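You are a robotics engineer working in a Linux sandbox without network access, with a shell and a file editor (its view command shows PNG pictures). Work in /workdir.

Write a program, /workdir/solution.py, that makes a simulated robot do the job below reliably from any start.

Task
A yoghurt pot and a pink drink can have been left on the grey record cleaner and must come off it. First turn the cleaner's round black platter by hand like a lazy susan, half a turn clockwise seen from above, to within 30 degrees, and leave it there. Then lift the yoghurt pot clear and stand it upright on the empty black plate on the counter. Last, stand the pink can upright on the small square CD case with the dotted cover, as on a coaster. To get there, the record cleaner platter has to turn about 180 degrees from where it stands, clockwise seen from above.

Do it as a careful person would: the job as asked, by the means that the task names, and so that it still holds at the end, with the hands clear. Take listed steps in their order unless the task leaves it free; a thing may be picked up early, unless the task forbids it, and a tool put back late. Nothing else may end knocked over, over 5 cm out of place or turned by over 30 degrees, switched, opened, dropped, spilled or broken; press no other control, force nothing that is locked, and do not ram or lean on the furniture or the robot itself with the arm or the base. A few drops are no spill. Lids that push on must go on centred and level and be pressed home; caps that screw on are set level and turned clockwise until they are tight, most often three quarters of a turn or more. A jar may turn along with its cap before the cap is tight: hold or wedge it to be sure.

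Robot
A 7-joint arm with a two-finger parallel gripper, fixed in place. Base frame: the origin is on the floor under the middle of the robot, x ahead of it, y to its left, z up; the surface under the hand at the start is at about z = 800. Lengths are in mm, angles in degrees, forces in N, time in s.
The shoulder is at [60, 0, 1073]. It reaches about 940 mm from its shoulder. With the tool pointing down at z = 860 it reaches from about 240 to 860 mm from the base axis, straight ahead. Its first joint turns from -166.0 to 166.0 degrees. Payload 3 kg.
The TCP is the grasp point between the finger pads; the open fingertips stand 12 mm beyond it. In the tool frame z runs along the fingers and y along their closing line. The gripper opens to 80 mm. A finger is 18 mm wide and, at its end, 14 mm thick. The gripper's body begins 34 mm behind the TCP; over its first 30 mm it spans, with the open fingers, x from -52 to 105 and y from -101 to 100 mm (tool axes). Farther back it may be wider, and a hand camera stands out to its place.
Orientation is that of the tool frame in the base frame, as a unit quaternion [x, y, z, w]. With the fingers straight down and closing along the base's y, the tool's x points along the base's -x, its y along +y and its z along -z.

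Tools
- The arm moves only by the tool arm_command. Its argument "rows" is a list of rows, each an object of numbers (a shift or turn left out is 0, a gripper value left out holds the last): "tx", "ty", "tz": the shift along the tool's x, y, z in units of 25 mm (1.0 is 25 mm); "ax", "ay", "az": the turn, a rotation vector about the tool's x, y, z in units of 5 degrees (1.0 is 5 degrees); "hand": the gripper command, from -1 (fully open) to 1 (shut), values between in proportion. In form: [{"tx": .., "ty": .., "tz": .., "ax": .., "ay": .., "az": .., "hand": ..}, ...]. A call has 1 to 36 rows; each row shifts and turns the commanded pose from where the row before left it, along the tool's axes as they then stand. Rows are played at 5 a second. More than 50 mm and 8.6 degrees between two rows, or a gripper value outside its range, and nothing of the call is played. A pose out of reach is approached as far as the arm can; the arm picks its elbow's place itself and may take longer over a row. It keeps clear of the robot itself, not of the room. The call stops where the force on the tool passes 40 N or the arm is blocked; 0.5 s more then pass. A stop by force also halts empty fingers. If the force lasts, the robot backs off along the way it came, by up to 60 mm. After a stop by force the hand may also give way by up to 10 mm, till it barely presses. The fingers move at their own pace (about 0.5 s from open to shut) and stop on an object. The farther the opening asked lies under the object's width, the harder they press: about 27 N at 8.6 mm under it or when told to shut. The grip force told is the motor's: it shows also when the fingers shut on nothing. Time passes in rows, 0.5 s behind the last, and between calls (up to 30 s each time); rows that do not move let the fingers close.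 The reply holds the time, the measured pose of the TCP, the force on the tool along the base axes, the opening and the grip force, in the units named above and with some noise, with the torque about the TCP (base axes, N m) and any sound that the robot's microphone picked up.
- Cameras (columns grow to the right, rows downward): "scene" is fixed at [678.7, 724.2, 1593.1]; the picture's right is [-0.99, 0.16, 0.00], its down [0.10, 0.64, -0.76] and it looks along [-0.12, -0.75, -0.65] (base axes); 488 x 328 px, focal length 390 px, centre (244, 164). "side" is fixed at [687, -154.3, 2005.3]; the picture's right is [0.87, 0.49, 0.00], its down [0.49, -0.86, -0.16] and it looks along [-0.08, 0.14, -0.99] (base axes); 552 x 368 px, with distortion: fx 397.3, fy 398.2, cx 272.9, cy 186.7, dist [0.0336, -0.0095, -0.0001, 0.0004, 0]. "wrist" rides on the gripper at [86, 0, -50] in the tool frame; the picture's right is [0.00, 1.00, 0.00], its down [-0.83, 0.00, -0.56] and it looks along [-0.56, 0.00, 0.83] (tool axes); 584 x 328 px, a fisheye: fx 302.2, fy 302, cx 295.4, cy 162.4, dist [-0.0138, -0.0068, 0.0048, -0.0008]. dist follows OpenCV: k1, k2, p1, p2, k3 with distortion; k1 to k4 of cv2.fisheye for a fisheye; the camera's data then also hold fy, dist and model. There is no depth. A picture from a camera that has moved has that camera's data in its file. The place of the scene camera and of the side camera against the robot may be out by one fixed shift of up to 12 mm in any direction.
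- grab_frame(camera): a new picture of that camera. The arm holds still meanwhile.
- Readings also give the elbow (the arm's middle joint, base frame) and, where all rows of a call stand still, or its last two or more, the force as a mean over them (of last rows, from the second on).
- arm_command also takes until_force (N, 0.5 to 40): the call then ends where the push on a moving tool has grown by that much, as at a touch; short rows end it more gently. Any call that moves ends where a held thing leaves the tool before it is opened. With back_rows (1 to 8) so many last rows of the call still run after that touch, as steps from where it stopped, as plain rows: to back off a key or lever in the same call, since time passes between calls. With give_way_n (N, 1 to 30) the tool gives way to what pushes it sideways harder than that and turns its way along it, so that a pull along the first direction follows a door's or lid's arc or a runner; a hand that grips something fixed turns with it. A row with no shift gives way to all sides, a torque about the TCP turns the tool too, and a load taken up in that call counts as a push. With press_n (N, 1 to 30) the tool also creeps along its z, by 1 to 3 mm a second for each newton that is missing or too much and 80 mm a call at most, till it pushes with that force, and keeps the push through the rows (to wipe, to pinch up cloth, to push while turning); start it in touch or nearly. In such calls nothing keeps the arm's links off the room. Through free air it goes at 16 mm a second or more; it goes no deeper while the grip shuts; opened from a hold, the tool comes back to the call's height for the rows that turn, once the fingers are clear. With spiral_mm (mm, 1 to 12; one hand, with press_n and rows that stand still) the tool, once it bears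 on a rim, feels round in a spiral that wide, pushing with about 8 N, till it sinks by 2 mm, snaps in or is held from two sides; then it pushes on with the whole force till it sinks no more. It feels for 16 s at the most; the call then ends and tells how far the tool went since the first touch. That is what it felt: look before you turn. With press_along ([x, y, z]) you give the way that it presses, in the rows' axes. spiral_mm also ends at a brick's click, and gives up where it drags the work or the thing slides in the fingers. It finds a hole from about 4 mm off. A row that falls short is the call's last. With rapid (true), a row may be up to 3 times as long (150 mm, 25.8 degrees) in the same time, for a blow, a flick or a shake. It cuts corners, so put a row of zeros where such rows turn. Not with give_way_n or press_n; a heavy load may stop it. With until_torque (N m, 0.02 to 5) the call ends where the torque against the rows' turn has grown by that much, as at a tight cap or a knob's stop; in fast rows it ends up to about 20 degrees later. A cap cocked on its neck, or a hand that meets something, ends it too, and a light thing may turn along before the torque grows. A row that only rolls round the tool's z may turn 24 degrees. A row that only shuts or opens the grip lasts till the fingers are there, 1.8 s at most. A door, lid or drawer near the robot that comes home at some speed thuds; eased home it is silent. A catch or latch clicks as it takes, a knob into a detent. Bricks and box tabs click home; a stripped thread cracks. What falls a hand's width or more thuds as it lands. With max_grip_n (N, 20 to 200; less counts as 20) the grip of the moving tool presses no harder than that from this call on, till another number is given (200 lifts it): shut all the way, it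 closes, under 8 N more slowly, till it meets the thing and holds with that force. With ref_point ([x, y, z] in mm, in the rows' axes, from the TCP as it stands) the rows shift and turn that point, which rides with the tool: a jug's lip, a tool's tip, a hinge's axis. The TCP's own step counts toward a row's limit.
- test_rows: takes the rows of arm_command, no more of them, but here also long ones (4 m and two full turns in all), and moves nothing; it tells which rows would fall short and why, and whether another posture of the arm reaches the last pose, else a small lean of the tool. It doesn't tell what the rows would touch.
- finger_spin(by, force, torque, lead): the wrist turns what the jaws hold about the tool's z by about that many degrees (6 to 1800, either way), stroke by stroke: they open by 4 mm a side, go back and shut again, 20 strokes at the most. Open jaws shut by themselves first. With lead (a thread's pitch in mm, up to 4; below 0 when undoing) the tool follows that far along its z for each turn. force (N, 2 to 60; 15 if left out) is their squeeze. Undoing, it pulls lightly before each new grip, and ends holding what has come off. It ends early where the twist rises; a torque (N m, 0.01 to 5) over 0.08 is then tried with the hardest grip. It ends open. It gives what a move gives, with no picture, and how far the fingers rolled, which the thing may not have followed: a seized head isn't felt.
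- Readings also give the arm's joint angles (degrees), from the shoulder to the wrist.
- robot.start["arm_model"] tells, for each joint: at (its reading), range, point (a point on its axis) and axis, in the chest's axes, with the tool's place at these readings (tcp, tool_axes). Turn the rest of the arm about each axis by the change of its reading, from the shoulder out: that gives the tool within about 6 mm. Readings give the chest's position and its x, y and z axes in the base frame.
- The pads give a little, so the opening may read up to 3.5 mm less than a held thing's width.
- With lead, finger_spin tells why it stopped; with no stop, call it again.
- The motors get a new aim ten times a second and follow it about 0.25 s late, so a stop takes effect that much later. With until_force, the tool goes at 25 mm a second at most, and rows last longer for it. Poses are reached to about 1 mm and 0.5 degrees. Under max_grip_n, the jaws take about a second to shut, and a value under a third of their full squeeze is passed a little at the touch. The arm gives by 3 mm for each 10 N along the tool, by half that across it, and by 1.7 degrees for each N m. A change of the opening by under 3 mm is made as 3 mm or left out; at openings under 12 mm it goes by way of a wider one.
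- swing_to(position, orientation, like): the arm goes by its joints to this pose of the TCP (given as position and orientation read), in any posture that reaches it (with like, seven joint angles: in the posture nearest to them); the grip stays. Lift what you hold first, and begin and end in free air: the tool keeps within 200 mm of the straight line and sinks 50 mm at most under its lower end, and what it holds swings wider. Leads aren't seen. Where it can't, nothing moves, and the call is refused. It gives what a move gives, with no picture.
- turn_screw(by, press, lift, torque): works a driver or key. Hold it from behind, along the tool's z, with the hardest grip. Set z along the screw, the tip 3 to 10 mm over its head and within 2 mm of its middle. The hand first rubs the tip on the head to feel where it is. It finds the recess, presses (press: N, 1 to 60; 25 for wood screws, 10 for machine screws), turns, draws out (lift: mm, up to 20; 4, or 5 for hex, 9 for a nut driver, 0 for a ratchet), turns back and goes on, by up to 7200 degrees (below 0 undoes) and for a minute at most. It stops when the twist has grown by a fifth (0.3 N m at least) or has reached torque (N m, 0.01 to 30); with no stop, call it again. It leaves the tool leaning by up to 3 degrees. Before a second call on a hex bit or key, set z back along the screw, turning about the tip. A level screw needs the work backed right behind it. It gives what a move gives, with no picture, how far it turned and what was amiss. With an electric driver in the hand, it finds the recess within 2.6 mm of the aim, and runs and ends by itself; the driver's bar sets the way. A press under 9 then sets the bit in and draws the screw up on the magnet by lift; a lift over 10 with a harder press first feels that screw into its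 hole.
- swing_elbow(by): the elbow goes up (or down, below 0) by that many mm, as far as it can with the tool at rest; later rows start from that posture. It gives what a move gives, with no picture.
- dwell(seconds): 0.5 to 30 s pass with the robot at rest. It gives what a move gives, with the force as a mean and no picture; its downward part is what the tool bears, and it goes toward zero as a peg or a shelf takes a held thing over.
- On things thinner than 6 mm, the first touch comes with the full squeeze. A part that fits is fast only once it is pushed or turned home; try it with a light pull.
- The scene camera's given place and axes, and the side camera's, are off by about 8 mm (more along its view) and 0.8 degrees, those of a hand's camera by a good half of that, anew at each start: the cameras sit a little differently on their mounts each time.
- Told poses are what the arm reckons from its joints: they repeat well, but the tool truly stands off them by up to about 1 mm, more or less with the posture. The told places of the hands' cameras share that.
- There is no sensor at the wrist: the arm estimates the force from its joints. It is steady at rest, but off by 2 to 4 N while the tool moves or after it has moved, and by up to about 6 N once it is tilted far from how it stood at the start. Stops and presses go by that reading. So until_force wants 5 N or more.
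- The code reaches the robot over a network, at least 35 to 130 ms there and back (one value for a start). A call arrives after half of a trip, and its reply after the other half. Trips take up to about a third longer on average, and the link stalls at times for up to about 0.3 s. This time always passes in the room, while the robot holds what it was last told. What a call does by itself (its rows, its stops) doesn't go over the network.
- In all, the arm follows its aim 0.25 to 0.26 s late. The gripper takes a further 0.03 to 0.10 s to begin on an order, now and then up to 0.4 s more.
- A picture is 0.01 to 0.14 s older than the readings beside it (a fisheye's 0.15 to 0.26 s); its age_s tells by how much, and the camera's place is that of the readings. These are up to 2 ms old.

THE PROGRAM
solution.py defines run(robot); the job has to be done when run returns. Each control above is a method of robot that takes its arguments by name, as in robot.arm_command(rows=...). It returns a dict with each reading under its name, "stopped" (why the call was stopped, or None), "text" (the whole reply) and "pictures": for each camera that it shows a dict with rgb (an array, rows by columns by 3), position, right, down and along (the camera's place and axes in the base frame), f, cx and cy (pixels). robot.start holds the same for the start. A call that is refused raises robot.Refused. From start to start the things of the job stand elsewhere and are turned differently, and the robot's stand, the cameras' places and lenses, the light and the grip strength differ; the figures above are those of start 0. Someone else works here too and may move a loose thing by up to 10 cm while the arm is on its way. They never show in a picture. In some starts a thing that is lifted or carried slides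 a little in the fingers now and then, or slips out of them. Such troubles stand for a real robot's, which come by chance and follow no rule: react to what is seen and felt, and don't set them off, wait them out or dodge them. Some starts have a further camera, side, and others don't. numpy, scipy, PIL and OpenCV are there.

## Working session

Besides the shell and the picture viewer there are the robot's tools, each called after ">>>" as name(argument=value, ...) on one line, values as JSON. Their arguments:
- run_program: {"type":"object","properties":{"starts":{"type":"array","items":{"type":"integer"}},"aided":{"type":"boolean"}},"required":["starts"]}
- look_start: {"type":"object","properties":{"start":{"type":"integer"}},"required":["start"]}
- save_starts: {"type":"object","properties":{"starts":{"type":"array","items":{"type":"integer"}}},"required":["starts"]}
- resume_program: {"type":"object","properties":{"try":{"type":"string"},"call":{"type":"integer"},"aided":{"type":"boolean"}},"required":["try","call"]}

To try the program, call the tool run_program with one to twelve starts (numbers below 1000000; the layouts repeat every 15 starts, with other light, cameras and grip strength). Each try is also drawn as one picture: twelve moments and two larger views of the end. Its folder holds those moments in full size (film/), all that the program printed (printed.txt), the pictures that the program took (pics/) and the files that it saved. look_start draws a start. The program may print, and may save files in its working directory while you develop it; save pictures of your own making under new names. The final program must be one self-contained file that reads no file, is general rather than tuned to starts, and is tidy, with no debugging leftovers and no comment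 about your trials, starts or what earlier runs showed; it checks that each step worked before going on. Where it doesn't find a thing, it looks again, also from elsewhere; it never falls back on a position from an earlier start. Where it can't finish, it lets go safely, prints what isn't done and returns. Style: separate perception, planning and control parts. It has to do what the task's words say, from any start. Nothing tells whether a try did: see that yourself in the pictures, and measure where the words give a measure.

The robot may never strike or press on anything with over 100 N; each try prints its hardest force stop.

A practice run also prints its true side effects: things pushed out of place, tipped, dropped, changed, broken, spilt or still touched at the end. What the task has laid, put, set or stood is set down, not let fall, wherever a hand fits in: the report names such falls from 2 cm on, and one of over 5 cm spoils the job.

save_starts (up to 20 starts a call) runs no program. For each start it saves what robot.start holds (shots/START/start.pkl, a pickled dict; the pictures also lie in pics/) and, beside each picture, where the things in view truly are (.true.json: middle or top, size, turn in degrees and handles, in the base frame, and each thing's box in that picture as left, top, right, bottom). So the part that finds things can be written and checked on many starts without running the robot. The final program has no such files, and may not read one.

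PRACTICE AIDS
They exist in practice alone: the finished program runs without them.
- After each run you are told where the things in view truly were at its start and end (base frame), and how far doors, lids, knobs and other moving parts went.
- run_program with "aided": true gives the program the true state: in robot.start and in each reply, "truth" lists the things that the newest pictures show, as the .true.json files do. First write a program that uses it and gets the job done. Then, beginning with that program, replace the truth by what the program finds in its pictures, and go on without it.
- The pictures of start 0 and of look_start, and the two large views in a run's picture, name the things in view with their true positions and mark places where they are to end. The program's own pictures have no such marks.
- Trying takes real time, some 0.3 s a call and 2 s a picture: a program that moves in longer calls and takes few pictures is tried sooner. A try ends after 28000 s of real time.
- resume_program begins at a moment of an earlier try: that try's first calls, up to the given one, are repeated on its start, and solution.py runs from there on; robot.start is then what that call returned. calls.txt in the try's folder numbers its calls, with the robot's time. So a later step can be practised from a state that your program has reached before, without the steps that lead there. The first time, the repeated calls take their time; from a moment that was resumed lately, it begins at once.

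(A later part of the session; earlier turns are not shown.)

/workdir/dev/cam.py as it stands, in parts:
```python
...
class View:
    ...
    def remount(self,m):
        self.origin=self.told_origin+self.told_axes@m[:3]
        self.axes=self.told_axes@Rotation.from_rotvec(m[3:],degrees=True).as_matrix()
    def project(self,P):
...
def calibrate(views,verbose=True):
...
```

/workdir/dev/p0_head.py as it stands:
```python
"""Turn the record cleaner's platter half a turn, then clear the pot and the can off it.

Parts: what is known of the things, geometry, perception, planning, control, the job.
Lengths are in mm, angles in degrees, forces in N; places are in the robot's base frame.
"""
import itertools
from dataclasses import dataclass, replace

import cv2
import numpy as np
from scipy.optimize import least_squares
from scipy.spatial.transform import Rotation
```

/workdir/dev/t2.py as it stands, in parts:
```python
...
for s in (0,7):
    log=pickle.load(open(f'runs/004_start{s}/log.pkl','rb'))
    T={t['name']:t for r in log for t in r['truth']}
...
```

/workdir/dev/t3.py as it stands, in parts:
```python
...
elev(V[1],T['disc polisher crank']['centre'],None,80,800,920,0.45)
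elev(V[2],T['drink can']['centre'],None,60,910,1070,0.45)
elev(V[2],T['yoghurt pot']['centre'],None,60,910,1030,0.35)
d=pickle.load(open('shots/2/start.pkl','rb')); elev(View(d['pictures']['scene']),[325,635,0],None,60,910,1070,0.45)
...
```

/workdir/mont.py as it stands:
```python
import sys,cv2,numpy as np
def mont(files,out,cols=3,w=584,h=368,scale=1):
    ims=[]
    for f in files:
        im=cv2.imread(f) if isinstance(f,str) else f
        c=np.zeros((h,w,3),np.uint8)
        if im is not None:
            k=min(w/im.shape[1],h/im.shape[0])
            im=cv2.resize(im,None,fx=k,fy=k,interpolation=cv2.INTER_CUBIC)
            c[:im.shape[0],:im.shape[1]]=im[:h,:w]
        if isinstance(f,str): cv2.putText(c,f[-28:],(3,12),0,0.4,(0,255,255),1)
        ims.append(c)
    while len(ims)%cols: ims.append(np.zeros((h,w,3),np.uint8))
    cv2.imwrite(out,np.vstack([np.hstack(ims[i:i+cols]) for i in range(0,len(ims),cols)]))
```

View /workdir/v/z.png

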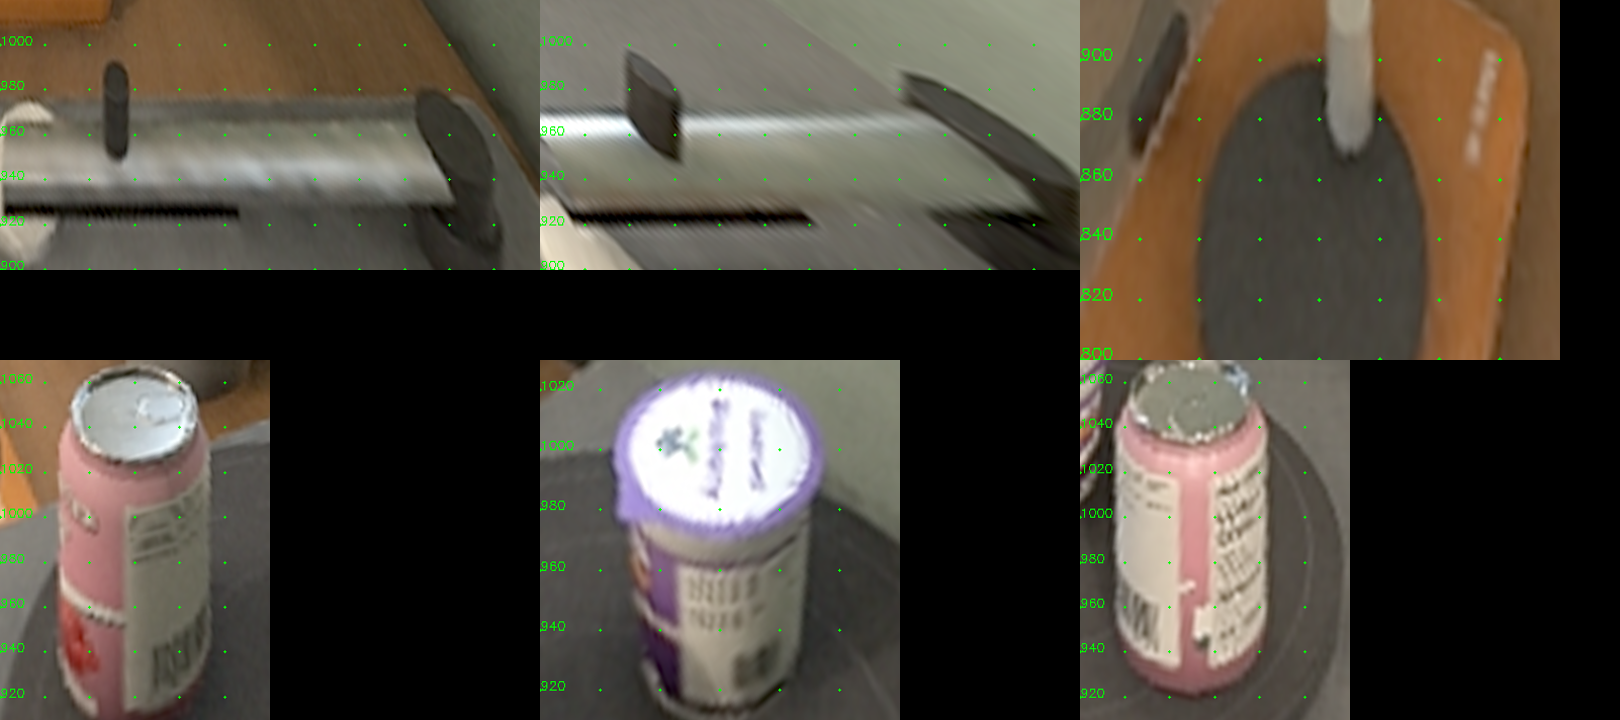

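```bash
cd /workdir; cat > dev/p1_geom.py <<'E'
# ----------------------------------------------------------------------------------------------
# What is known of the things
# ----------------------------------------------------------------------------------------------

COUNTER_Z = 800.0
DECK_Z = COUNTER_Z + 110.0              # top of the cleaner's housing
PLATTER_Z = COUNTER_Z + 132.0
PLATTER_RADIUS = 140.0
# The housing, from the platter's middle: x toward the wall, y to the left as seen from the front.
DECK_MIDDLE, DECK_HALF = (-18.0, -50.0), (185.0, 220.0)
PLATE_RADIUS, PLATE_RIM_Z, PLATE_WELL_Z = 99.0, COUNTER_Z + 20.0, COUNTER_Z + 6.0
CASE_HALF, CASE_Z = (71.0, 62.5), COUNTER_Z + 10.0


@dataclass(frozen=True)
class Item:
    """An upright round thing that is to be moved."""
    name: str
    radius: float
    height: float
    hold_depth: float       # how far under its top the pads take it


POT = Item("yoghurt pot", radius=34.5, height=67.0, hold_depth=17.0)
CAN = Item("drink can", radius=33.0, height=115.0, hold_depth=21.0)


# ----------------------------------------------------------------------------------------------
# Geometry
# ----------------------------------------------------------------------------------------------

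UP = np.array([0.0, 0.0, 1.0])


def toward(angle):
    """Level unit vector(s) at a compass angle."""
    angle = np.radians(angle)
    return np.stack([np.cos(angle), np.sin(angle), np.zeros_like(angle)], axis=-1)


def bearing(vector):
    return float(np.degrees(np.arctan2(vector[1], vector[0])))


def span(vector):
    """Length of a vector as seen from above."""
    return float(np.hypot(vector[0], vector[1]))


def wrap(angle, middle=0.0):
    """The same angle, within half a turn of middle."""
    return (angle - middle + 180.0) % 360.0 - 180.0 + middle


def at_height(point, z):
    return np.array([point[0], point[1], z], float)


def yaw_matrix(angle):
    return np.column_stack([toward(angle), toward(angle + 90.0), UP])


@dataclass(frozen=True)
class Pose:
    """A pose of the TCP: the hand hangs with its camera toward heading and is then leant."""
    position: np.ndarray
    heading: float
    lean: np.ndarray        # level vector along which the fingers swing out; its length in degrees

    @classmethod
    def from_reading(cls, position, orientation):
        axes = Rotation.from_quat(orientation).as_matrix()
        fingers = axes[:, 2]
        lean = toward(bearing(fingers)) * np.degrees(np.arctan2(span(fingers), -fingers[2]))
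        return cls(np.array(position, float), bearing(cls.leaning(lean).T @ axes[:, 0]), lean)

    @staticmethod
    def leaning(lean):
        return Rotation.from_rotvec([lean[1], -lean[0], 0.0], degrees=True).as_matrix()

    @property
    def axes(self):
        hanging = np.column_stack([toward(self.heading), toward(self.heading - 90.0), -UP])
        return self.leaning(self.lean) @ hanging

    def shifted(self, by):
        return replace(self, position=self.position + by)

    def with_height(self, z):
        return replace(self, position=at_height(self.position, z))

    def to_base(self, points):
        return self.position + np.asarray(points) @ self.axes.T


@dataclass(frozen=True)
class Prism:
    """An obstacle that stands up to its top's height: a rectangle grown by a radius."""
    top: np.ndarray
    radius: float = 0.0
    half: tuple = (0.0, 0.0)
    yaw: float = 0.0

    def distance(self, points):
        local = (points - self.top) @ yaw_matrix(self.yaw)
        over = np.abs(local[..., :2]) - self.half
        aside = np.hypot(*np.moveaxis(np.maximum(over, 0), -1, 0)) - self.radius
        aside += np.minimum(over.max(axis=-1), 0)
        above = local[..., 2]
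        outside = np.hypot(np.maximum(aside, 0), np.maximum(above, 0))
        return outside + np.minimum(np.maximum(aside, above), 0)


def box_points(x, y, z, spacing=15.0):
    """Points all over the faces of a box, given its ranges."""
    ticks = [np.linspace(a, b, int(np.ceil(abs(b - a) / spacing)) + 1) for a, b in (x, y, z)]
    grid = np.stack(np.meshgrid(*ticks), axis=-1).reshape(-1, 3)
    return grid[((grid == grid.min(axis=0)) | (grid == grid.max(axis=0))).any(axis=1)]


FINGERTIP = 12.0            # how far the fingertips stand beyond the TCP
PAD = 3.0                   # and the middle of the pads
OPEN_WIDTH = 80.0
HAND_BODY = np.vstack([
    box_points((-23, 23), (-103, 103), (-70, -34)),
    box_points((-32, 32), (-103, 103), (-105, -70), spacing=22),
    box_points((-52, -24), (-22, 22), (-100, -42)),                 # box on the back of the hand
    box_points((70, 112), (-16, 16), (-85, -40)),                   # camera
    box_points((30, 75), (-8, 8), (-105, -70), spacing=22),         # its bracket
    box_points((-46, 46), (-46, 46), (-175, -105), spacing=24),     # wrist
])


def finger_points(width):
    """Points on the two fingers at this opening, in the tool frame: one array for each."""
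    finger = np.vstack([box_points((-9, 9), (0, 14), (-8, FINGERTIP)),
                        box_points((-11, 11), (3, 27), (-34, -20))]) + [0, width / 2, 0]
    return finger, finger * [1, -1, 1]


@dataclass(frozen=True)
class Cleaner:
    """Where the record cleaner stands."""
    pivot: np.ndarray       # middle of the platter's top
    yaw: float              # from its front toward the wall

    def point(self, x, y, z):
        return at_height(self.pivot + yaw_matrix(self.yaw) @ [x, y, 0.0], z)

    def obstacles(self):
        """The cleaner without its platter, and the wall behind it."""
        return [
            Prism(self.point(*DECK_MIDDLE, DECK_Z), half=DECK_HALF, yaw=self.yaw),
            Prism(self.point(-168, -180, DECK_Z + 7), 10, (0, 60), self.yaw),       # buttons
            Prism(self.point(15, -225, DECK_Z + 52), 14, (97, 0), self.yaw),        # suction arm
            Prism(self.point(-38, -225, DECK_Z + 78), 9),                           # its handle
            Prism(self.point(725, 0, 3000), half=(500, 2000), yaw=self.yaw),        # wall
        ]

    def platter(self):
        return Prism(self.pivot, PLATTER_RADIUS)


def standing(item, foot):
    """An item that stands at foot, as an obstacle."""
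    return Prism(foot + UP * item.height, item.radius)


def clearance(points, obstacles):
    """Least distance from the points (last but one axis) to any of the obstacles."""
    return np.min([obstacle.distance(points).min(axis=-1) for obstacle in obstacles], axis=0)


class Reach:
    """The arm as seen from its shoulder: what it reaches, and natural paths between poses."""
    STRETCH = 719.0                     # shoulder to wrist with a straight elbow
    WRIST_BACK, WRIST_ASIDE = 207.0, 88.0
    ROLL_MIDDLE, ROLL_PLAY = -45.0, 150.0

    def __init__(self, shoulder):
        self.shoulder = np.array(shoulder, float)

    def bearing(self, point):
        return bearing(point - self.shoulder)

    def distance(self, point):
        return span(point - self.shoulder)

    def pose(self, direction, distance, z, roll=0.0, lean_out=0.0, lean_left=0.0):
        """A pose by polar coordinates; at roll 0 the camera is on the robot's side of the hand."""
        position = at_height(self.shoulder + toward(direction) * distance, z)
        lean = toward(direction) * lean_out + toward(direction + 90.0) * lean_left
        return Pose(position, direction + 180.0 - roll, lean)

    def polar(self, pose):
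        direction = self.bearing(pose.position)
        roll = wrap(direction + 180.0 - pose.heading, self.ROLL_MIDDLE)
        return np.array([direction, self.distance(pose.position), pose.position[2], roll,
                         pose.lean @ toward(direction), pose.lean @ toward(direction + 90.0)])

    def between(self, start, end, shares):
        first, last = self.polar(start), self.polar(end)
        return [self.pose(*(first + (last - first) * share)) for share in shares]

    def spare(self, pose):
        """How much farther the arm could stretch at this pose; below 0 where it can't get there."""
        if abs(self.polar(pose)[3] - self.ROLL_MIDDLE) > self.ROLL_PLAY:
            return -np.inf
        fingers = pose.axes[:, 2]
        out = pose.position - self.WRIST_BACK * fingers - self.shoulder
        along = out @ fingers
        across = np.linalg.norm(out - along * fingers) - self.WRIST_ASIDE
        return self.STRETCH - np.hypot(along, across)


E
cat > dev/p3_plan.py <<'E'
# ----------------------------------------------------------------------------------------------
# Planning
# ----------------------------------------------------------------------------------------------

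CONTACT_RADIUS = 124.0      # where the shut fingertips bear on the platter
STROKE_STEP = 5.0


@dataclass(frozen=True)
class Stroke:
    """The poses of one drag of the platter, with the fingertips just on it."""
    poses: list
    turn: float             # clockwise
    gap: float              # least clearance on the way


def contact_pose(reach, cleaner, angle, style):
    """The fingertips on the platter, angle clockwise from the point nearest to the robot."""
    follow, twist, lean_out, lean_back = style
    ahead = reach.bearing(cleaner.pivot)
    outward = ahead + 180.0 - angle
    heading = ahead + 180.0 - follow * angle + twist
    pose = Pose(np.zeros(3), heading, toward(ahead) * lean_out + toward(heading) * lean_back)
    tips = pose.to_base([[x, y, FINGERTIP] for x in (-9, 9) for y in (-12, 12)])
    touching = at_height(tips.mean(axis=0), tips[:, 2].min())
    return pose.shifted(cleaner.pivot + toward(outward) * CONTACT_RADIUS - touching)


def plan_strokes(reach, cleaner, riders, turn, margin=14.0):
    """Strokes toward a clockwise turn, the best first; riders are obstacles that turn along."""
    sense = 1.0 if turn > 0 else -1.0
    angles = sense * np.arange(-100.0, 101.0, 10.0)
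    steps_wanted = int(np.ceil(abs(turn) / 10.0))
    fingers = np.vstack(finger_points(0.0))
    hand = np.vstack([HAND_BODY[HAND_BODY[:, 2] > -130], fingers])
    found = []
    for style in itertools.product((1.0, 0.7), (-20, 0, 20), (0, 10, 18), (0, 12)):
        poses = [contact_pose(reach, cleaner, angle, style) for angle in angles]
        points = np.array([pose.to_base(hand) for pose in poses])
        body = points[:, :-len(fingers)]
        fixed = clearance(body, cleaner.obstacles() + [cleaner.platter()])
        fixed[[reach.spare(pose) < 15 for pose in poses]] = -np.inf
        for first in range(len(angles) - 1):
            gap, last = np.inf, first
            for index in range(first, min(len(angles), first + steps_wanted + 1)):
                undo = yaw_matrix(angles[index] - angles[first])
                among_riders = (points[index] - cleaner.pivot) @ undo.T + cleaner.pivot
                here = min(fixed[index], clearance(among_riders, riders) if riders else np.inf)
                if here < margin:
                    break
                gap, last = min(gap, here), index
            if last > first:
                extent = min(10.0 * (last - first), abs(turn))
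                merit = extent + 2 * min(gap, 30.0) - 0.1 * np.abs(style[1:]).sum()
                found.append((merit, style, angles[first], extent, gap))
    for _, style, begin, extent, gap in sorted(found, reverse=True):
        path = begin + sense * extent * eased(int(extent / STROKE_STEP) + 5, with_start=True)
        yield Stroke([contact_pose(reach, cleaner, a, style) for a in path], sense * extent, gap)


def eased(count, with_start=False):
    """Shares of a way for count steps that begin and end slowly."""
    ramp = np.arange(count) + 0.5
    pace = np.minimum(np.minimum(ramp, ramp[::-1]), 3.0)
    shares = np.cumsum(pace) / pace.sum()
    return np.r_[0.0, shares] if with_start else shares


E
cat > dev/t4.py <<'E'
import sys,pickle,time,json,glob
src=''.join(open(f'dev/{n}.py').read() for n in ('p0_head','p1_geom','p3_plan')); exec(src)
reach=Reach([60,0,1073])
for s in range(15):
    T={}
    for f in glob.glob(f'shots/{s}/pics/*.true.json'):
        for t in json.load(open(f))['things']: T[t['name']]=t
    C=np.array(T['record cleaner platter']['pivot']); cl=Cleaner(C,0 if C[0]>600 else 45)
    feet={POT:at_height(T['yoghurt pot']['centre'],932),CAN:at_height(T['drink can']['centre'],932)}
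    left=180; t=time.time(); o=f'{s} D={reach.distance(C):.0f} '
    while left>1:
        st=next(plan_strokes(reach,cl,[standing(i,f) for i,f in feet.items()],left),None)
        if st is None: o+='NONE'; break
        p=st.poses[0]; o+=f'| from {wrap(reach.bearing(C)+180-bearing(p.position-C)):.0f} turn {st.turn:.0f} gap {st.gap:.0f} {np.round(reach.polar(p)[3:])} {np.round(reach.polar(st.poses[-1])[3:])}'
        left-=st.turn; feet={i:C+yaw_matrix(-st.turn)@(f-C) for i,f in feet.items()}
    print(o,round(time.time()-t,1))
sys.path.insert(0,'dev'); from cam import View
v=View(pickle.load(open('shots/1/start.pkl','rb'))['pictures']['side'])
for px in ((275,17),(250,5),(300,5)):
    r=v.axes@np.r_[(np.array(px)-v.centre)/v.focal,1]
    for y in (-60,-150): print(px,np.round(v.origin+r*(y-v.origin[1])/r[1]-[718,290,0]))
E
python3 dev/t4.py
```

```text
0 D=765 | from -90 turn 180 gap 20 [-99.   2. -12.] [99.  2. 12.] 0.5
1 D=719 | from -90 turn 180 gap 20 [-100.    2.  -12.] [100.   2.  12.] 0.9
2 D=779 | from -69 turn 130 gap 14 [-99.  12. -10.] [48.  2.  8.]| from -90 turn 50 gap 20 [-99.   2. -12.] [-46.  -8.  -9.] 0.9
3 D=843 | from -50 turn 110 gap 32 [-42.   1.  -7.] [50.  2.  8.]| from 0 turn 70 gap 32 [ 0. 10.  0.] [78. 10. -1.] 1.5
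4 D=732 | from -90 turn 180 gap 20 [-99.   2. -12.] [99.  2. 12.] 0.7
5 D=748 | from -80 turn 170 gap 16 [-89.  -0. -12.] [99.  2. 12.]| from 90 turn 10 gap 30 [92.  0.  0.] [99.  0.  0.] 1.3
6 D=732 | from -90 turn 180 gap 20 [-99.   2. -12.] [99.  2. 12.] 0.7
7 D=798 | from -50 turn 140 gap 29 [-42.   1.  -7.] [72.  6. 10.]| from 49 turn 40 gap 28 [63. 10. -1.] [92. 10. -2.] 1.2
8 D=798 | from -60 turn 160 gap 15 [-30.  -0.  -5.] [98. 12. 10.]| from -50 turn 20 gap 20 [-43.   0.   0.] [-26.   0.   0.] 1.3
9 D=798 | from -69 turn 10 gap 14 [-99.  10.   2.] [-88.  10.   1.]| from -29 turn 130 gap 14 [-26.  18.   2.] [79. 18. -3.]| from -19 turn 40 gap 32 [-24.  18.   1.] [24. 18. -1.] 1.4
10 D=779 | from -70 turn 160 gap 16 [-79.  -2. -12.] [99.  2. 12.]| from -40 turn 20 gap 23 [-47.   0.   0.] [-24.   0.   0.] 1.1
11 D=779 | from -90 turn 180 gap 20 [-99.   2. -12.] [99.  2. 12.] 0.5
12 D=798 | from -40 turn 130 gap 29 [-34.   0.  -6.] [72.  6. 10.]| from 59 turn 30 gap 31 [68. 10. -1.] [99. 10. -2.]| from -60 turn 20 gap 15 [-68.  -4. -11.] [-46.  -8.  -9.] 1.6
13 D=700 | from -100 turn 180 gap 19 [-129.    8.   -9.] [70. -4. 11.] 0.5
14 D=798 | from 69 turn 20 gap 30 [79. 10. -2.] [99. 10. -2.]| from -39 turn 110 gap 18 [-35.  18.   2.] [58. 18. -3.]| from -70 turn 50 gap 20 [-79.  -2. -12.] [-23. -11.  -5.] 1.3
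(275, 17) [  92. -350. 1501.]
(275, 17) [ 205. -440. 1471.]
(250, 5) [ 234. -350. 1519.]
(250, 5) [ 359. -440. 1490.]
(300, 5) [ -34. -350. 1557.]
(300, 5) [  69. -440. 1532.]
```

```bash
cd /workdir; cat > dev/p4_ctrl.py <<'E'
# ----------------------------------------------------------------------------------------------
# Control
# ----------------------------------------------------------------------------------------------

class Setback(Exception):
    """A step did not go as planned."""


class Arm:
    """Moves the hand along poses and keeps the newest readings."""
    ROWS_PER_CALL = 36

    def __init__(self, robot):
        self.robot = robot
        self.reading = robot.start
        shoulder = np.add(robot.start["chest position"], robot.start["arm_model"]["point"][1])
        self.reach = Reach(shoulder)
        self.hand = -1.0

    @property
    def pose(self):
        return Pose.from_reading(self.reading["position"], self.reading["orientation"])

    @property
    def width(self):
        return self.reading["grip_width"]

    def rows(self, poses):
        rows, last = [], self.pose
        for pose in poses:
            shift = (pose.position - last.position) @ last.axes / 25.0
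            turn = Rotation.from_matrix(last.axes.T @ pose.axes).as_rotvec(degrees=True) / 5.0
            values = [*shift.tolist(), *turn.tolist(), self.hand]
            rows.append(dict(zip(("tx", "ty", "tz", "ax", "ay", "az", "hand"), values)))
            last = pose
        return rows

    def play(self, poses, **options):
        """Run through the poses, one a row; returns why the arm stopped early, or None."""
        rows = self.rows(poses)
        for first in range(0, len(rows), self.ROWS_PER_CALL):
            self.reading = self.robot.arm_command(rows=rows[first:first + self.ROWS_PER_CALL],
                                                  **options)
            if self.reading["stopped"]:
                return self.reading["stopped"]
        return None

    def path(self, start, end, step, turn):
        """Poses from start to end, at most step and turn apart."""
        probes = self.reach.between(start, end, np.linspace(0, 1, 9))
        rate = max(max(np.linalg.norm(b.position - a.position) / step,
                       np.degrees(Rotation.from_matrix(a.axes.T @ b.axes).magnitude()) / turn)
                   for a, b in zip(probes, probes[1:]))
        return self.reach.between(start, end, eased(int(np.ceil(rate * 8)) + 3))

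    def move(self, *waypoints, step=42.0, turn=7.5):
        """Go through free air by way of these poses."""
        poses = []
        for start, end in zip((self.pose,) + waypoints, waypoints):
            poses += self.path(start, end, step, turn)
        stopped = self.play(poses + poses[-1:])
        if stopped:
            raise Setback(f"the arm was stopped ({stopped})")

    def feel(self, end, step=3.0, force=6.0):
        """Creep straight toward a pose; tells whether the hand touched something on the way."""
        start = self.pose
        count = int(np.ceil(np.linalg.norm(end.position - start.position) / step)) or 1
        way = [replace(end, position=start.position + (end.position - start.position) * share)
               for share in np.arange(1, count + 1) / count]
        return self.play(way, until_force=force)

    def grip(self, width, **options):
        self.hand = float(np.clip(1.0 - 2.0 * width / OPEN_WIDTH, -1.0, 1.0))
        self.reading = self.robot.arm_command(rows=[{"hand": self.hand}] * 3, **options)

    def weigh(self):
        """The mean force on the tool, at rest."""
        self.reading = self.robot.dwell(seconds=0.6)
        return np.array(self.reading["mean force"])


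E
cat > dev/e3.py <<'E'
import pickle
def run(robot):
    A=Arm(robot); R=A.reach; T={t['name']:t for t in robot.start['truth']}
    log=[dict(robot.start)]
    def st(tag,r=None):
        d=A.reading; print(tag,d['time'],d['position'],'F',d['force'],d.get('mean force'),'w',d['grip_width'],d['grip_force'],'q',d['joint angles'],(r or '')[:70])
    def look(c='wrist'):
        rep=dict(robot.grab_frame(camera=c)); rep.update({k:A.reading[k] for k in ('position','orientation','grip_width')}); log.append(rep)
        for t in rep['truth']: T[t['name']]=t
        print('   look',T['record cleaner platter']['now'],[(T[k]['centre'],T[k]['tilt']) for k in ('drink can','yoghurt pot')])
    foot=lambda n:at_height(T[n]['centre'],T[n]['foot_top_z'][0])
    C=np.array(T['record cleaner platter']['pivot']); cl=Cleaner(C,0 if C[0]>600 else 45); a=R.bearing(C); D=R.distance(C)
    try:
        A.move(R.pose(a,D-200,1200,0,0)); look()
        for k in range(4):
            left=180-T['record cleaner platter']['now']
            if abs(left)<8: break
            s=next(plan_strokes(R,cl,[standing(POT,foot('yoghurt pot')),standing(CAN,foot('drink can'))],left))
            A.grip(0); p=s.poses[0]
            A.move(p.shifted(UP*140),p.shifted(UP*10)); st('over')
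            r=A.feel(p.shifted(-UP*8),step=2); st(f'touch {A.pose.position[2]-p.position[2]:.1f}',r)
            dz=A.pose.position[2]-p.position[2]
            r=A.play([q.shifted(UP*dz) for q in s.poses[:1]*2+s.poses],press_n=8); st(f'stroke {s.turn} dz {A.pose.position[2]-s.poses[-1].position[2]:.1f}',r); look('scene')
            A.move(A.pose.shifted(UP*140)); look('scene')
        A.grip(80)
        f=foot('yoghurt pot'); g=R.pose(R.bearing(f),R.distance(f),f[2]+50,0,12); g=g.shifted(-g.axes[:,2]*PAD)
        A.move(g.shifted(UP*130-toward(a)*40)); look(); A.move(g.shifted(-g.axes[:,2]*50)); look(); print(A.weigh())
        r=A.feel(g,step=5); st('at pot',r); look()
        A.grip(0); st('gripped'); look(); A.move(A.pose.shifted(UP*40),step=15); print(A.weigh()); st('lifted'); look()
        f=foot('side plate'); g=R.pose(R.bearing(f),R.distance(f),f[2]+50,0,12); g=g.shifted(-g.axes[:,2]*PAD)
        A.move(g.with_height(A.pose.position[2]),step=30); st('over plate'); look(); A.move(g.shifted(UP*25),step=25); look(); print(A.weigh())
        r=A.feel(g.shifted(-UP*5),step=2); st('down',r); print(A.weigh()); look('scene')
        A.grip(80); A.move(A.pose.shifted(UP*100)); look(); A.move(A.pose.with_height(1150))
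        f=foot('drink can'); g=R.pose(R.bearing(f),R.distance(f),f[2]+94,-180,45); g=g.shifted(-g.axes[:,2]*PAD)
        A.move(R.pose(R.bearing(f),R.distance(f)-120,1170,-180,35)); look(); A.move(g.shifted(-g.axes[:,2]*55)); look(); print(A.weigh())
        r=A.feel(g,step=5); st('at can',r); look()
        A.grip(0); st('gripped'); look(); A.move(A.pose.shifted(UP*75),step=15); print(A.weigh()); st('lifted'); look()
        f=foot('compact disc case'); g=R.pose(R.bearing(f),R.distance(f),f[2]+10+94,-180,45); g=g.shifted(-g.axes[:,2]*PAD)
        h=g.shifted(-toward(R.bearing(f))*60)
        A.move(h.with_height(A.pose.position[2]),step=30); st('over case'); look(); A.move(h.shifted(UP*70),step=25); look(); A.move(g.shifted(UP*15),step=25); look(); print(A.weigh())
        r=A.feel(g.shifted(-UP*8),step=2); st('down',r); print(A.weigh()); look('scene')
        A.grip(80); A.move(A.pose.shifted(-g.axes[:,2]*100)); look()
    except Setback as e: print(e); st('fail')
    pickle.dump(log,open('log.pkl','wb'))
E
cat dev/p0_head.py dev/p1_geom.py dev/p3_plan.py dev/p4_ctrl.py dev/e3.py > solution.py
```

```text
(no output)
```

>>> run_program(starts=[0], aided=true)

```text
start 0: the program ran to its end; ended at 100 s after 60 calls; force stops 0; side effects: none; picture: runs/005_start0/film.png
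truly, at the start (base frame, mm): record cleaner platter middle [768.0, 290.0, 924.0], turned to -0.0 degrees (shut 0.0, open 360.0); yoghurt pot middle [795.0, 314.0, 966.0], turned 90.0 degrees; side plate middle [418.0, 166.0, 810.0], turned -175.0 degrees; drink can middle [682.0, 283.0, 989.0], turned 21.0 degrees; compact disc case middle [614.0, -391.0, 805.0], turned -122.0 degrees; record cleaner fluid button middle [600.0, 130.0, 913.0], slid to -0.0 (shut 0.0, open 2.0); record cleaner vacuum button middle [600.0, 170.0, 913.0], slid to -0.0 (shut 0.0, open 2.0); record cleaner turn button middle [600.0, 90.0, 913.0], slid to -0.0 (shut 0.0, open 2.0); record cleaner power button middle [600.0, 50.0, 913.0], slid to -0.0 (shut 0.0, open 2.0); record cleaner velvet lips middle [731.0, 65.0, 935.0], slid to -0.0 (shut 0.0, open 4.0); record cleaner suction arm middle [795.0, 65.0, 948.0], turned to 0.0 degrees (shut 0.0, open 50.0)
truly, at the end (base frame, mm): record cleaner platter middle [768.0, 290.0, 924.0], turned to 180.4 degrees (shut 0.0, open 360.0); yoghurt pot middle [417.0, 166.0, 840.0], turned -88.0 degrees; side plate middle [418.0, 166.0, 810.0], turned -175.0 degrees; drink can middle [614.0, -390.0, 868.0], turned 148.0 degrees; compact disc case middle [614.0, -391.0, 805.0], turned -122.0 degrees; disc middle [440.0, -380.0, 801.0], turned -16.0 degrees; disc polisher crank middle [542.0, -165.0, 850.0], turned to 0.0 degrees (shut 0.0, open 360.0); disc polisher middle [620.0, -160.0, 820.0], turned -90.0 degrees; disc polisher lid middle [669.0, -160.0, 842.0], turned to -0.0 degrees (shut 0.0, open 105.0); record cleaner power button middle [600.0, 50.0, 913.0], slid to -0.0 (shut 0.0, open 2.0); record cleaner turn button middle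 [600.0, 90.0, 913.0], slid to -0.0 (shut 0.0, open 2.0)
truly, parts that move: record cleaner platter turns from 0 (shut) to 360 (open) degrees: -0 at the start, -0 to 180.5 on the way, 180.4 at the end; record cleaner fluid button slides from 0 (shut) to 2 (open) mm: -0 at the start, -0 to -0 on the way, -0 at the end; record cleaner vacuum button slides from 0 (shut) to 2 (open) mm: -0 at the start, -0 to -0 on the way, -0 at the end; record cleaner turn button slides from 0 (shut) to 2 (open) mm: -0 at the start, -0 to -0 on the way, -0 at the end; record cleaner power button slides from 0 (shut) to 2 (open) mm: -0 at the start, -0 to -0 on the way, -0 at the end; record cleaner velvet lips slides from 0 (shut) to 4 (open) mm: -0 at the start, -0 to -0 on the way, -0 at the end; record cleaner suction arm turns from 0 (shut) to 50 (open) degrees: 0 at the start, 0 to 0 on the way, 0 at the end; disc polisher lid turns from 0 (shut) to 105 (open) degrees: -0 at the start, -0 to -0 on the way, -0 at the end
 [0.41, 0.15, 1.0] w 60.3 26.8 q [22.1, 30.8, -0.8, 91.2, 0.2, 46.1, -0.2] 
   look 180.5 [([854.0, 296.0, 989.0], 0), ([741.0, 266.0, 966.0], 0)]
[-0.4   2.08 -3.27]
lifted 42.5 [740.7, 266.3, 1024.7] F [-0.4, 2.2, -3.3] [-0.4, 2.08, -3.27] w 60.3 27.1 q [22.1, 28.4, -0.8, 88.9, 0.1, 50.7, -0.1] 
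   look 180.5 [([854.0, 296.0, 989.0], 0), ([741.0, 267.0, 1006.0], 0)]
over plate 46.4 [417.4, 165.9, 1025.4] F [1.0, 1.4, -2.3] None w 60.3 27.0 q [25.9, -29.6, -1.1, 158.8, -0.2, 39.0, 0.3] 
   look 180.5 [([854.0, 296.0, 989.0], 0), ([417.0, 166.0, 1006.0], 1)]
   look 180.5 [([854.0, 296.0, 989.0], 0), ([418.0, 166.0, 858.0], 0)]
[ 2.46  0.42 -0.95]
down 53.4 [419.2, 165.7, 859.1] F [2.3, -1.2, 0.3] None w 60.3 26.9 q [25.5, -0.3, -0.4, 164.3, 1.6, 4.0, -1.2] stopped in row 12: the force on the tool changed by as much as was ask
[1.19 0.33 0.84]
   look 180.5 [([854.0, 296.0, 989.0], 0), ([417.0, 166.0, 840.0], 0)]
   look 180.5 [([854.0, 296.0, 989.0], 0), ([417.0, 166.0, 840.0], 0)]
   look 180.5 [([854.0, 296.0, 989.0], 0), ([417.0, 166.0, 840.0], 0)]
   look 180.5 [([854.0, 296.0, 989.0], 0), ([417.0, 166.0, 840.0], 0)]
[-0.43  1.05 -0.27]
at can 73.7 [852.0, 295.2, 1028.3] F [-0.5, 1.9, -0.3] None w 80.0 0.1 q [30.1, 42.2, -11.2, 81.5, 19.0, 12.3, -192.3] 
   look 180.5 [([854.0, 296.0, 989.0], 0), ([417.0, 166.0, 840.0], 0)]
gripped 75.2 [851.9, 295.2, 1028.3] F [-0.9, 2.2, -0.3] [-0.68, 2.03, -0.34] w 65.8 26.8 q [30.0, 42.2, -11.1, 81.5, 19.1, 12.3, -192.3] 
   look 180.4 [([854.0, 296.0, 989.0], 0), ([417.0, 166.0, 840.0], 0)]
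[ 1.51  0.77 -2.33]
lifted 78.9 [852.5, 295.2, 1102.7] F [1.5, 0.7, -2.3] [1.51, 0.77, -2.33] w 65.8 27.0 q [30.7, 37.4, -12.9, 78.5, 15.4, 20.1, -188.9] 
   look 180.4 [([855.0, 296.0, 1064.0], 0), ([417.0, 166.0, 840.0], 0)]
over case 86.1 [563.7, -355.1, 1101.7] F [0.7, 1.8, -4.5] None w 65.5 26.5 q [-0.4, -2.1, -35.8, 135.3, -7.7, 1.3, -173.8] 
   look 180.4 [([566.0, -357.0, 1060.0], 0), ([417.0, 166.0, 840.0], 0)]
   look 180.4 [([565.0, -357.0, 934.0], 0), ([417.0, 166.0, 840.0], 0)]
   look 180.4 [([614.0, -390.0, 880.0], 1), ([417.0, 166.0, 840.0], 0)]
[-0.57  1.07 -2.87]
down 95.3 [612.3, -389.3, 909.3] F [0.3, 0.8, -2.5] None w 65.5 26.9 q [-37.2, 30.0, 3.3, 124.9, 5.5, -20.1, -185.7] stopped in row 10: the force on the tool changed by as much as was ask
[ 0.3   0.74 -2.67]
   look 180.4 [([615.0, -391.0, 868.0], 0), ([417.0, 166.0, 840.0], 0)]
   look 180.4 [([614.0, -390.0, 868.0], 0), ([417.0, 166.0, 840.0], 0)]
```

```bash
cd /workdir; head -18 runs/005_start0/printed.txt | cut -c1-200; python3 -c "
from mont import *
import glob
a=sorted(glob.glob('runs/005_start0/pics/*wrist.png'))[1:]
print(len(a))
mont(a[:16],'v/z.png',cols=4,w=440,h=248)"
```

```text
   look -0.0 [([682.0, 283.0, 989.0], 0), ([795.0, 314.0, 966.0], 0)]
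over 10.1 [815.5, 179.1, 957.1] F [1.1, -0.4, -0.7] None w 0.0 21.0 q [11.5, 49.9, 7.6, 60.5, -18.8, 69.5, -89.7] 
touch 0.4 12.6 [815.2, 178.1, 946.0] F [1.0, 1.9, 1.1] None w 0.0 21.2 q [11.4, 50.3, 7.5, 61.4, -18.9, 68.3, -89.0] stopped in row 9: the force on the tool changed by as much as was aske
stroke 180.0 dz 0.3 22.6 [721.2, 401.6, 945.9] F [-1.0, -0.8, 9.2] None w 0.0 20.9 q [33.0, 49.6, -7.0, 62.6, 18.5, 67.7, 88.7] 
   look 180.5 [([854.0, 296.0, 989.0], 0), ([741.0, 266.0, 966.0], 0)]
   look 180.3 [([854.0, 297.0, 989.0], 0), ([741.0, 266.0, 966.0], 0)]
   look 180.3 [([854.0, 297.0, 989.0], 0), ([741.0, 266.0, 966.0], 0)]
   look 180.3 [([854.0, 297.0, 989.0], 0), ([741.0, 266.0, 966.0], 0)]
[0.81 1.28 0.81]
at pot 37.0 [740.5, 266.4, 984.3] F [0.5, 1.5, 2.0] None w 79.8 0.0 q [21.9, 30.7, -0.7, 91.4, 0.6, 45.7, -0.5] 
   look 180.3 [([854.0, 297.0, 989.0], 0), ([741.0, 266.0, 966.0], 0)]
gripped 39.1 [740.8, 266.0, 984.7] F [0.4, -0.1, 0.9] [0.41, 0.15, 1.0] w 60.3 26.8 q [22.1, 30.8, -0.8, 91.2, 0.2, 46.1, -0.2] 
   look 180.5 [([854.0, 296.0, 989.0], 0), ([741.0, 266.0, 966.0], 0)]
[-0.4   2.08 -3.27]
lifted 42.5 [740.7, 266.3, 1024.7] F [-0.4, 2.2, -3.3] [-0.4, 2.08, -3.27] w 60.3 27.1 q [22.1, 28.4, -0.8, 88.9, 0.1, 50.7, -0.1] 
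   look 180.5 [([854.0, 296.0, 989.0], 0), ([741.0, 267.0, 1006.0], 0)]
over plate 46.4 [417.4, 165.9, 1025.4] F [1.0, 1.4, -2.3] None w 60.3 27.0 q [25.9, -29.6, -1.1, 158.8, -0.2, 39.0, 0.3] 
   look 180.5 [([854.0, 296.0, 989.0], 0), ([417.0, 166.0, 1006.0], 1)]
18
```

View /workdir/v/z.png

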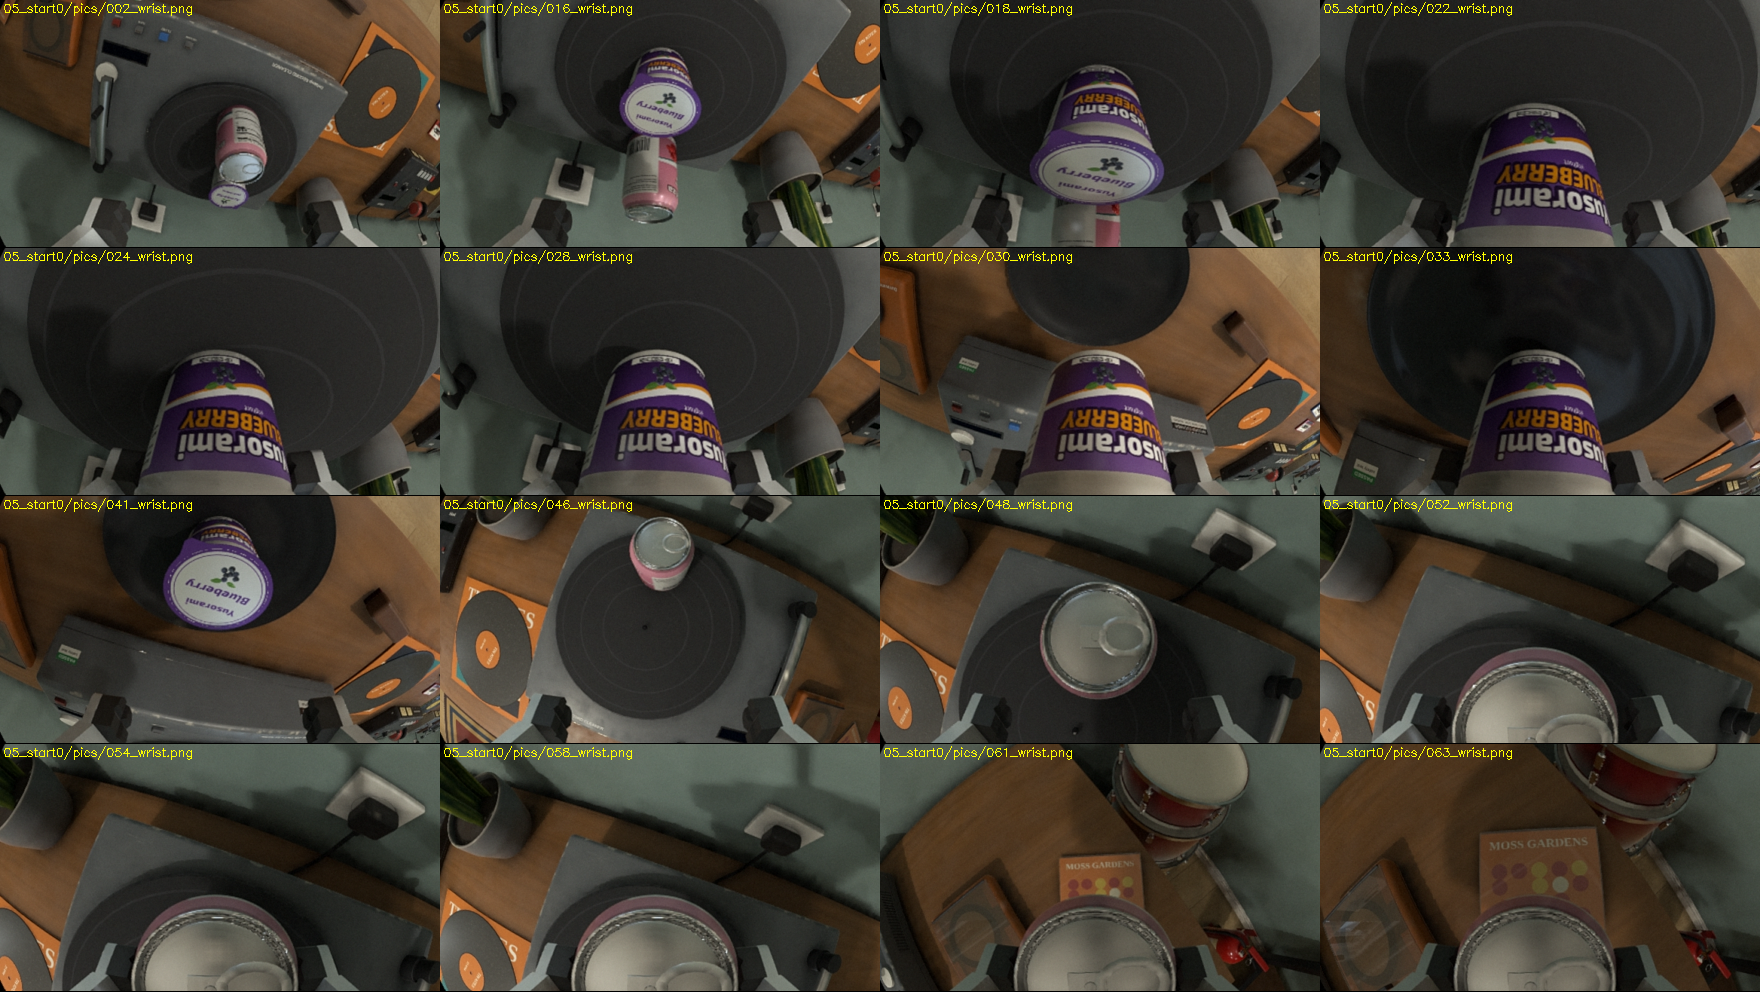

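```bash
cd /workdir; cat > dev/t5.py <<'E'
import sys,pickle,time,json; sys.path.insert(0,'dev'); sys.path.insert(0,'.')
import cam; from cam import *; from mont import mont
out=[]
def unit(a): return np.array([np.cos(np.radians(a)),np.sin(np.radians(a)),0.])
def feat(v,P):
    c=cv2.remap(cv2.GaussianBlur(v.rgb,(0,0),0.7),v.project(np.array(P,float)[None]).astype(np.float32),None,cv2.INTER_LINEAR)[0]
    l=np.log(c+12); return np.c_[l.mean(1),l[:,0]-l[:,1],l[:,2]-l[:,1]]
for s,cy in ((7,45),(0,0),(3,45)):
    log=pickle.load(open(f'runs/004_start{s}/log.pkl','rb'))
    T={t['name']:t for r in log for t in r['truth']}
    V=[View(r['pictures']['wrist']) for r in log]
    m,P=calibrate(V,False)
    for v in V: v.remount(m)
    def top(v,c,yaw,xs,ys,res,g):
        x=np.arange(*xs,res); y=np.arange(ys[1],ys[0],-res)
        P=np.array(c)+x[None,:,None]*unit(yaw)+y[:,None,None]*unit(yaw+90)
        im=cv2.remap(v.rgb,v.project(P).astype(np.float32),None,cv2.INTER_CUBIC)
        im=(255*(np.clip(im,0,255)/255)**0.65).astype(np.uint8)[:,:,::-1].copy()
        for yy in range(-1000,1000,g):
            j=int((ys[1]-yy)/res); cv2.putText(im,str(yy),(0,j),0,0.4,(0,255,0))
            for xx in range(-1000,1000,g): cv2.circle(im,(int((xx-xs[0])/res),j),1,(0,255,0),-1)
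        for xx in range(-1000,1000,g): cv2.putText(im,str(xx),(int((xx-xs[0])/res),10),0,0.4,(0,255,0))
        out.append(im)
    C=np.array(T['record cleaner platter']['pivot']); K=np.array(T['compact disc case']['centre']); K[2]=810; ky=T['compact disc case']['yaw']
    if s==7: top(V[6],C-[0,0,20],cy,(-240,200),(-300,140),0.8,50); top(V[8],K,ky,(-80,80),(-80,80),0.29,20)
    if s==3: top(V[8],K,ky,(-80,80),(-80,80),0.29,20)
    a=np.arange(0,360,10)
    def ring(v,c,z,r): return np.round(np.median(feat(v,[np.r_[c[:2],z]+unit(b)*r for b in a]),0),2)
    print(s,'lid',[ring(V[5],T['yoghurt pot']['centre'],999,r) for r in (26,29,30.5,32.5,37)])
    print(s,'can',[ring(V[4],T['drink can']['centre'],1047,r) for r in (20,24,26,28,30)])
    print(s,'platter',[ring(V[4],C,932,r) for r in (130,150)],'plate',[ring(V[1],T['side plate']['centre'],820,r) for r in (90,108)])
    if s==7:
      for y in (18,-1,-20,-39): print(np.round(feat(V[8],[K+unit(ky)*x+unit(ky+90)*y for x in (-46,-23,0,23,46)]),2).tolist())
mont(out,'v/z.png',cols=3,w=555,h=555)
E
python3 dev/t5.py
```

```text
7 lid [array([ 5.17,  0.04, -0.08], dtype=float32), array([5.08, 0.09, 0.04], dtype=float32), array([4.71, 0.21, 0.27], dtype=float32), array([4.4 , 0.39, 0.55], dtype=float32), array([ 3.78,  0.06, -0.04], dtype=float32)]
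7 can [array([ 5.17,  0.07, -0.12], dtype=float32), array([ 4.91,  0.06, -0.13], dtype=float32), array([ 4.91,  0.04, -0.11], dtype=float32), array([ 4.75,  0.11, -0.07], dtype=float32), array([ 4.63,  0.2 , -0.07], dtype=float32)]
7 platter [array([ 3.92,  0.06, -0.09], dtype=float32), array([ 4.28,  0.04, -0.11], dtype=float32)] plate [array([ 3.73,  0.08, -0.12], dtype=float32), array([ 4.22,  0.29, -0.32], dtype=float32)]
[[4.179999828338623, 0.5099999904632568, -0.1599999964237213], [4.230000019073486, 0.46000000834465027, -0.17000000178813934], [4.46999979019165, 0.18000000715255737, -0.5899999737739563], [4.269999980926514, 0.44999998807907104, -0.1599999964237213], [4.460000038146973, 0.18000000715255737, -0.5899999737739563]]
[[4.170000076293945, 0.5099999904632568, -0.17000000178813934], [4.360000133514404, 0.38999998569488525, -0.3700000047683716], [4.480000019073486, 0.17000000178813934, -0.5899999737739563], [4.679999828338623, 0.10000000149011612, -0.27000001072883606], [4.239999771118164, 0.46000000834465027, -0.15000000596046448]]
[[4.320000171661377, 0.41999998688697815, -0.4300000071525574], [4.239999771118164, 0.46000000834465027, -0.1599999964237213], [4.25, 0.46000000834465027, -0.1599999964237213], [4.239999771118164, 0.46000000834465027, -0.1599999964237213], [4.349999904632568, 0.38999998569488525, -0.4099999964237213]]
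[[4.579999923706055, 0.18000000715255737, -0.6700000166893005], [4.510000228881836, 0.17000000178813934, -0.6200000047683716], [4.699999809265137, 0.07999999821186066, -0.27000001072883606], [4.25, 0.4399999976158142, -0.18000000715255737], [4.289999961853027, 0.5199999809265137, -0.15000000596046448]]
0 lid [array([ 5.05,  0.  , -0.05], dtype=float32), array([4.95, 0.06, 0.05], dtype=float32), array([4.58, 0.19, 0.29], dtype=float32), array([4.35, 0.34, 0.56], dtype=float32), array([ 3.84,  0.02, -0.02], dtype=float32)]
0 can [array([ 4.87,  0.03, -0.1 ], dtype=float32), array([ 4.73, -0.  , -0.07], dtype=float32), array([ 4.78,  0.03, -0.06], dtype=float32), array([ 4.75,  0.14, -0.02], dtype=float32), array([4.35, 0.19, 0.  ], dtype=float32)]
0 platter [array([ 3.8 ,  0.  , -0.04], dtype=float32), array([ 4.24, -0.01, -0.03], dtype=float32)] plate [array([ 3.58,  0.02, -0.04], dtype=float32), array([ 3.87,  0.23, -0.26], dtype=float32)]
3 lid [array([ 4.88,  0.07, -0.1 ], dtype=float32), array([4.49, 0.11, 0.  ], dtype=float32), array([4.23, 0.14, 0.  ], dtype=float32), array([4.14, 0.33, 0.3 ], dtype=float32), array([3.31, 0.08, 0.  ], dtype=float32)]
3 can [array([ 4.63,  0.09, -0.17], dtype=float32), array([ 4.61,  0.08, -0.16], dtype=float32), array([ 4.6 ,  0.11, -0.15], dtype=float32), array([ 4.59,  0.24, -0.12], dtype=float32), array([ 4.31,  0.37, -0.11], dtype=float32)]
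3 platter [array([ 3.77,  0.09, -0.12], dtype=float32), array([ 4.21,  0.05, -0.11], dtype=float32)] plate [array([ 3.51,  0.09, -0.12], dtype=float32), array([ 4.21,  0.36, -0.43], dtype=float32)]
```

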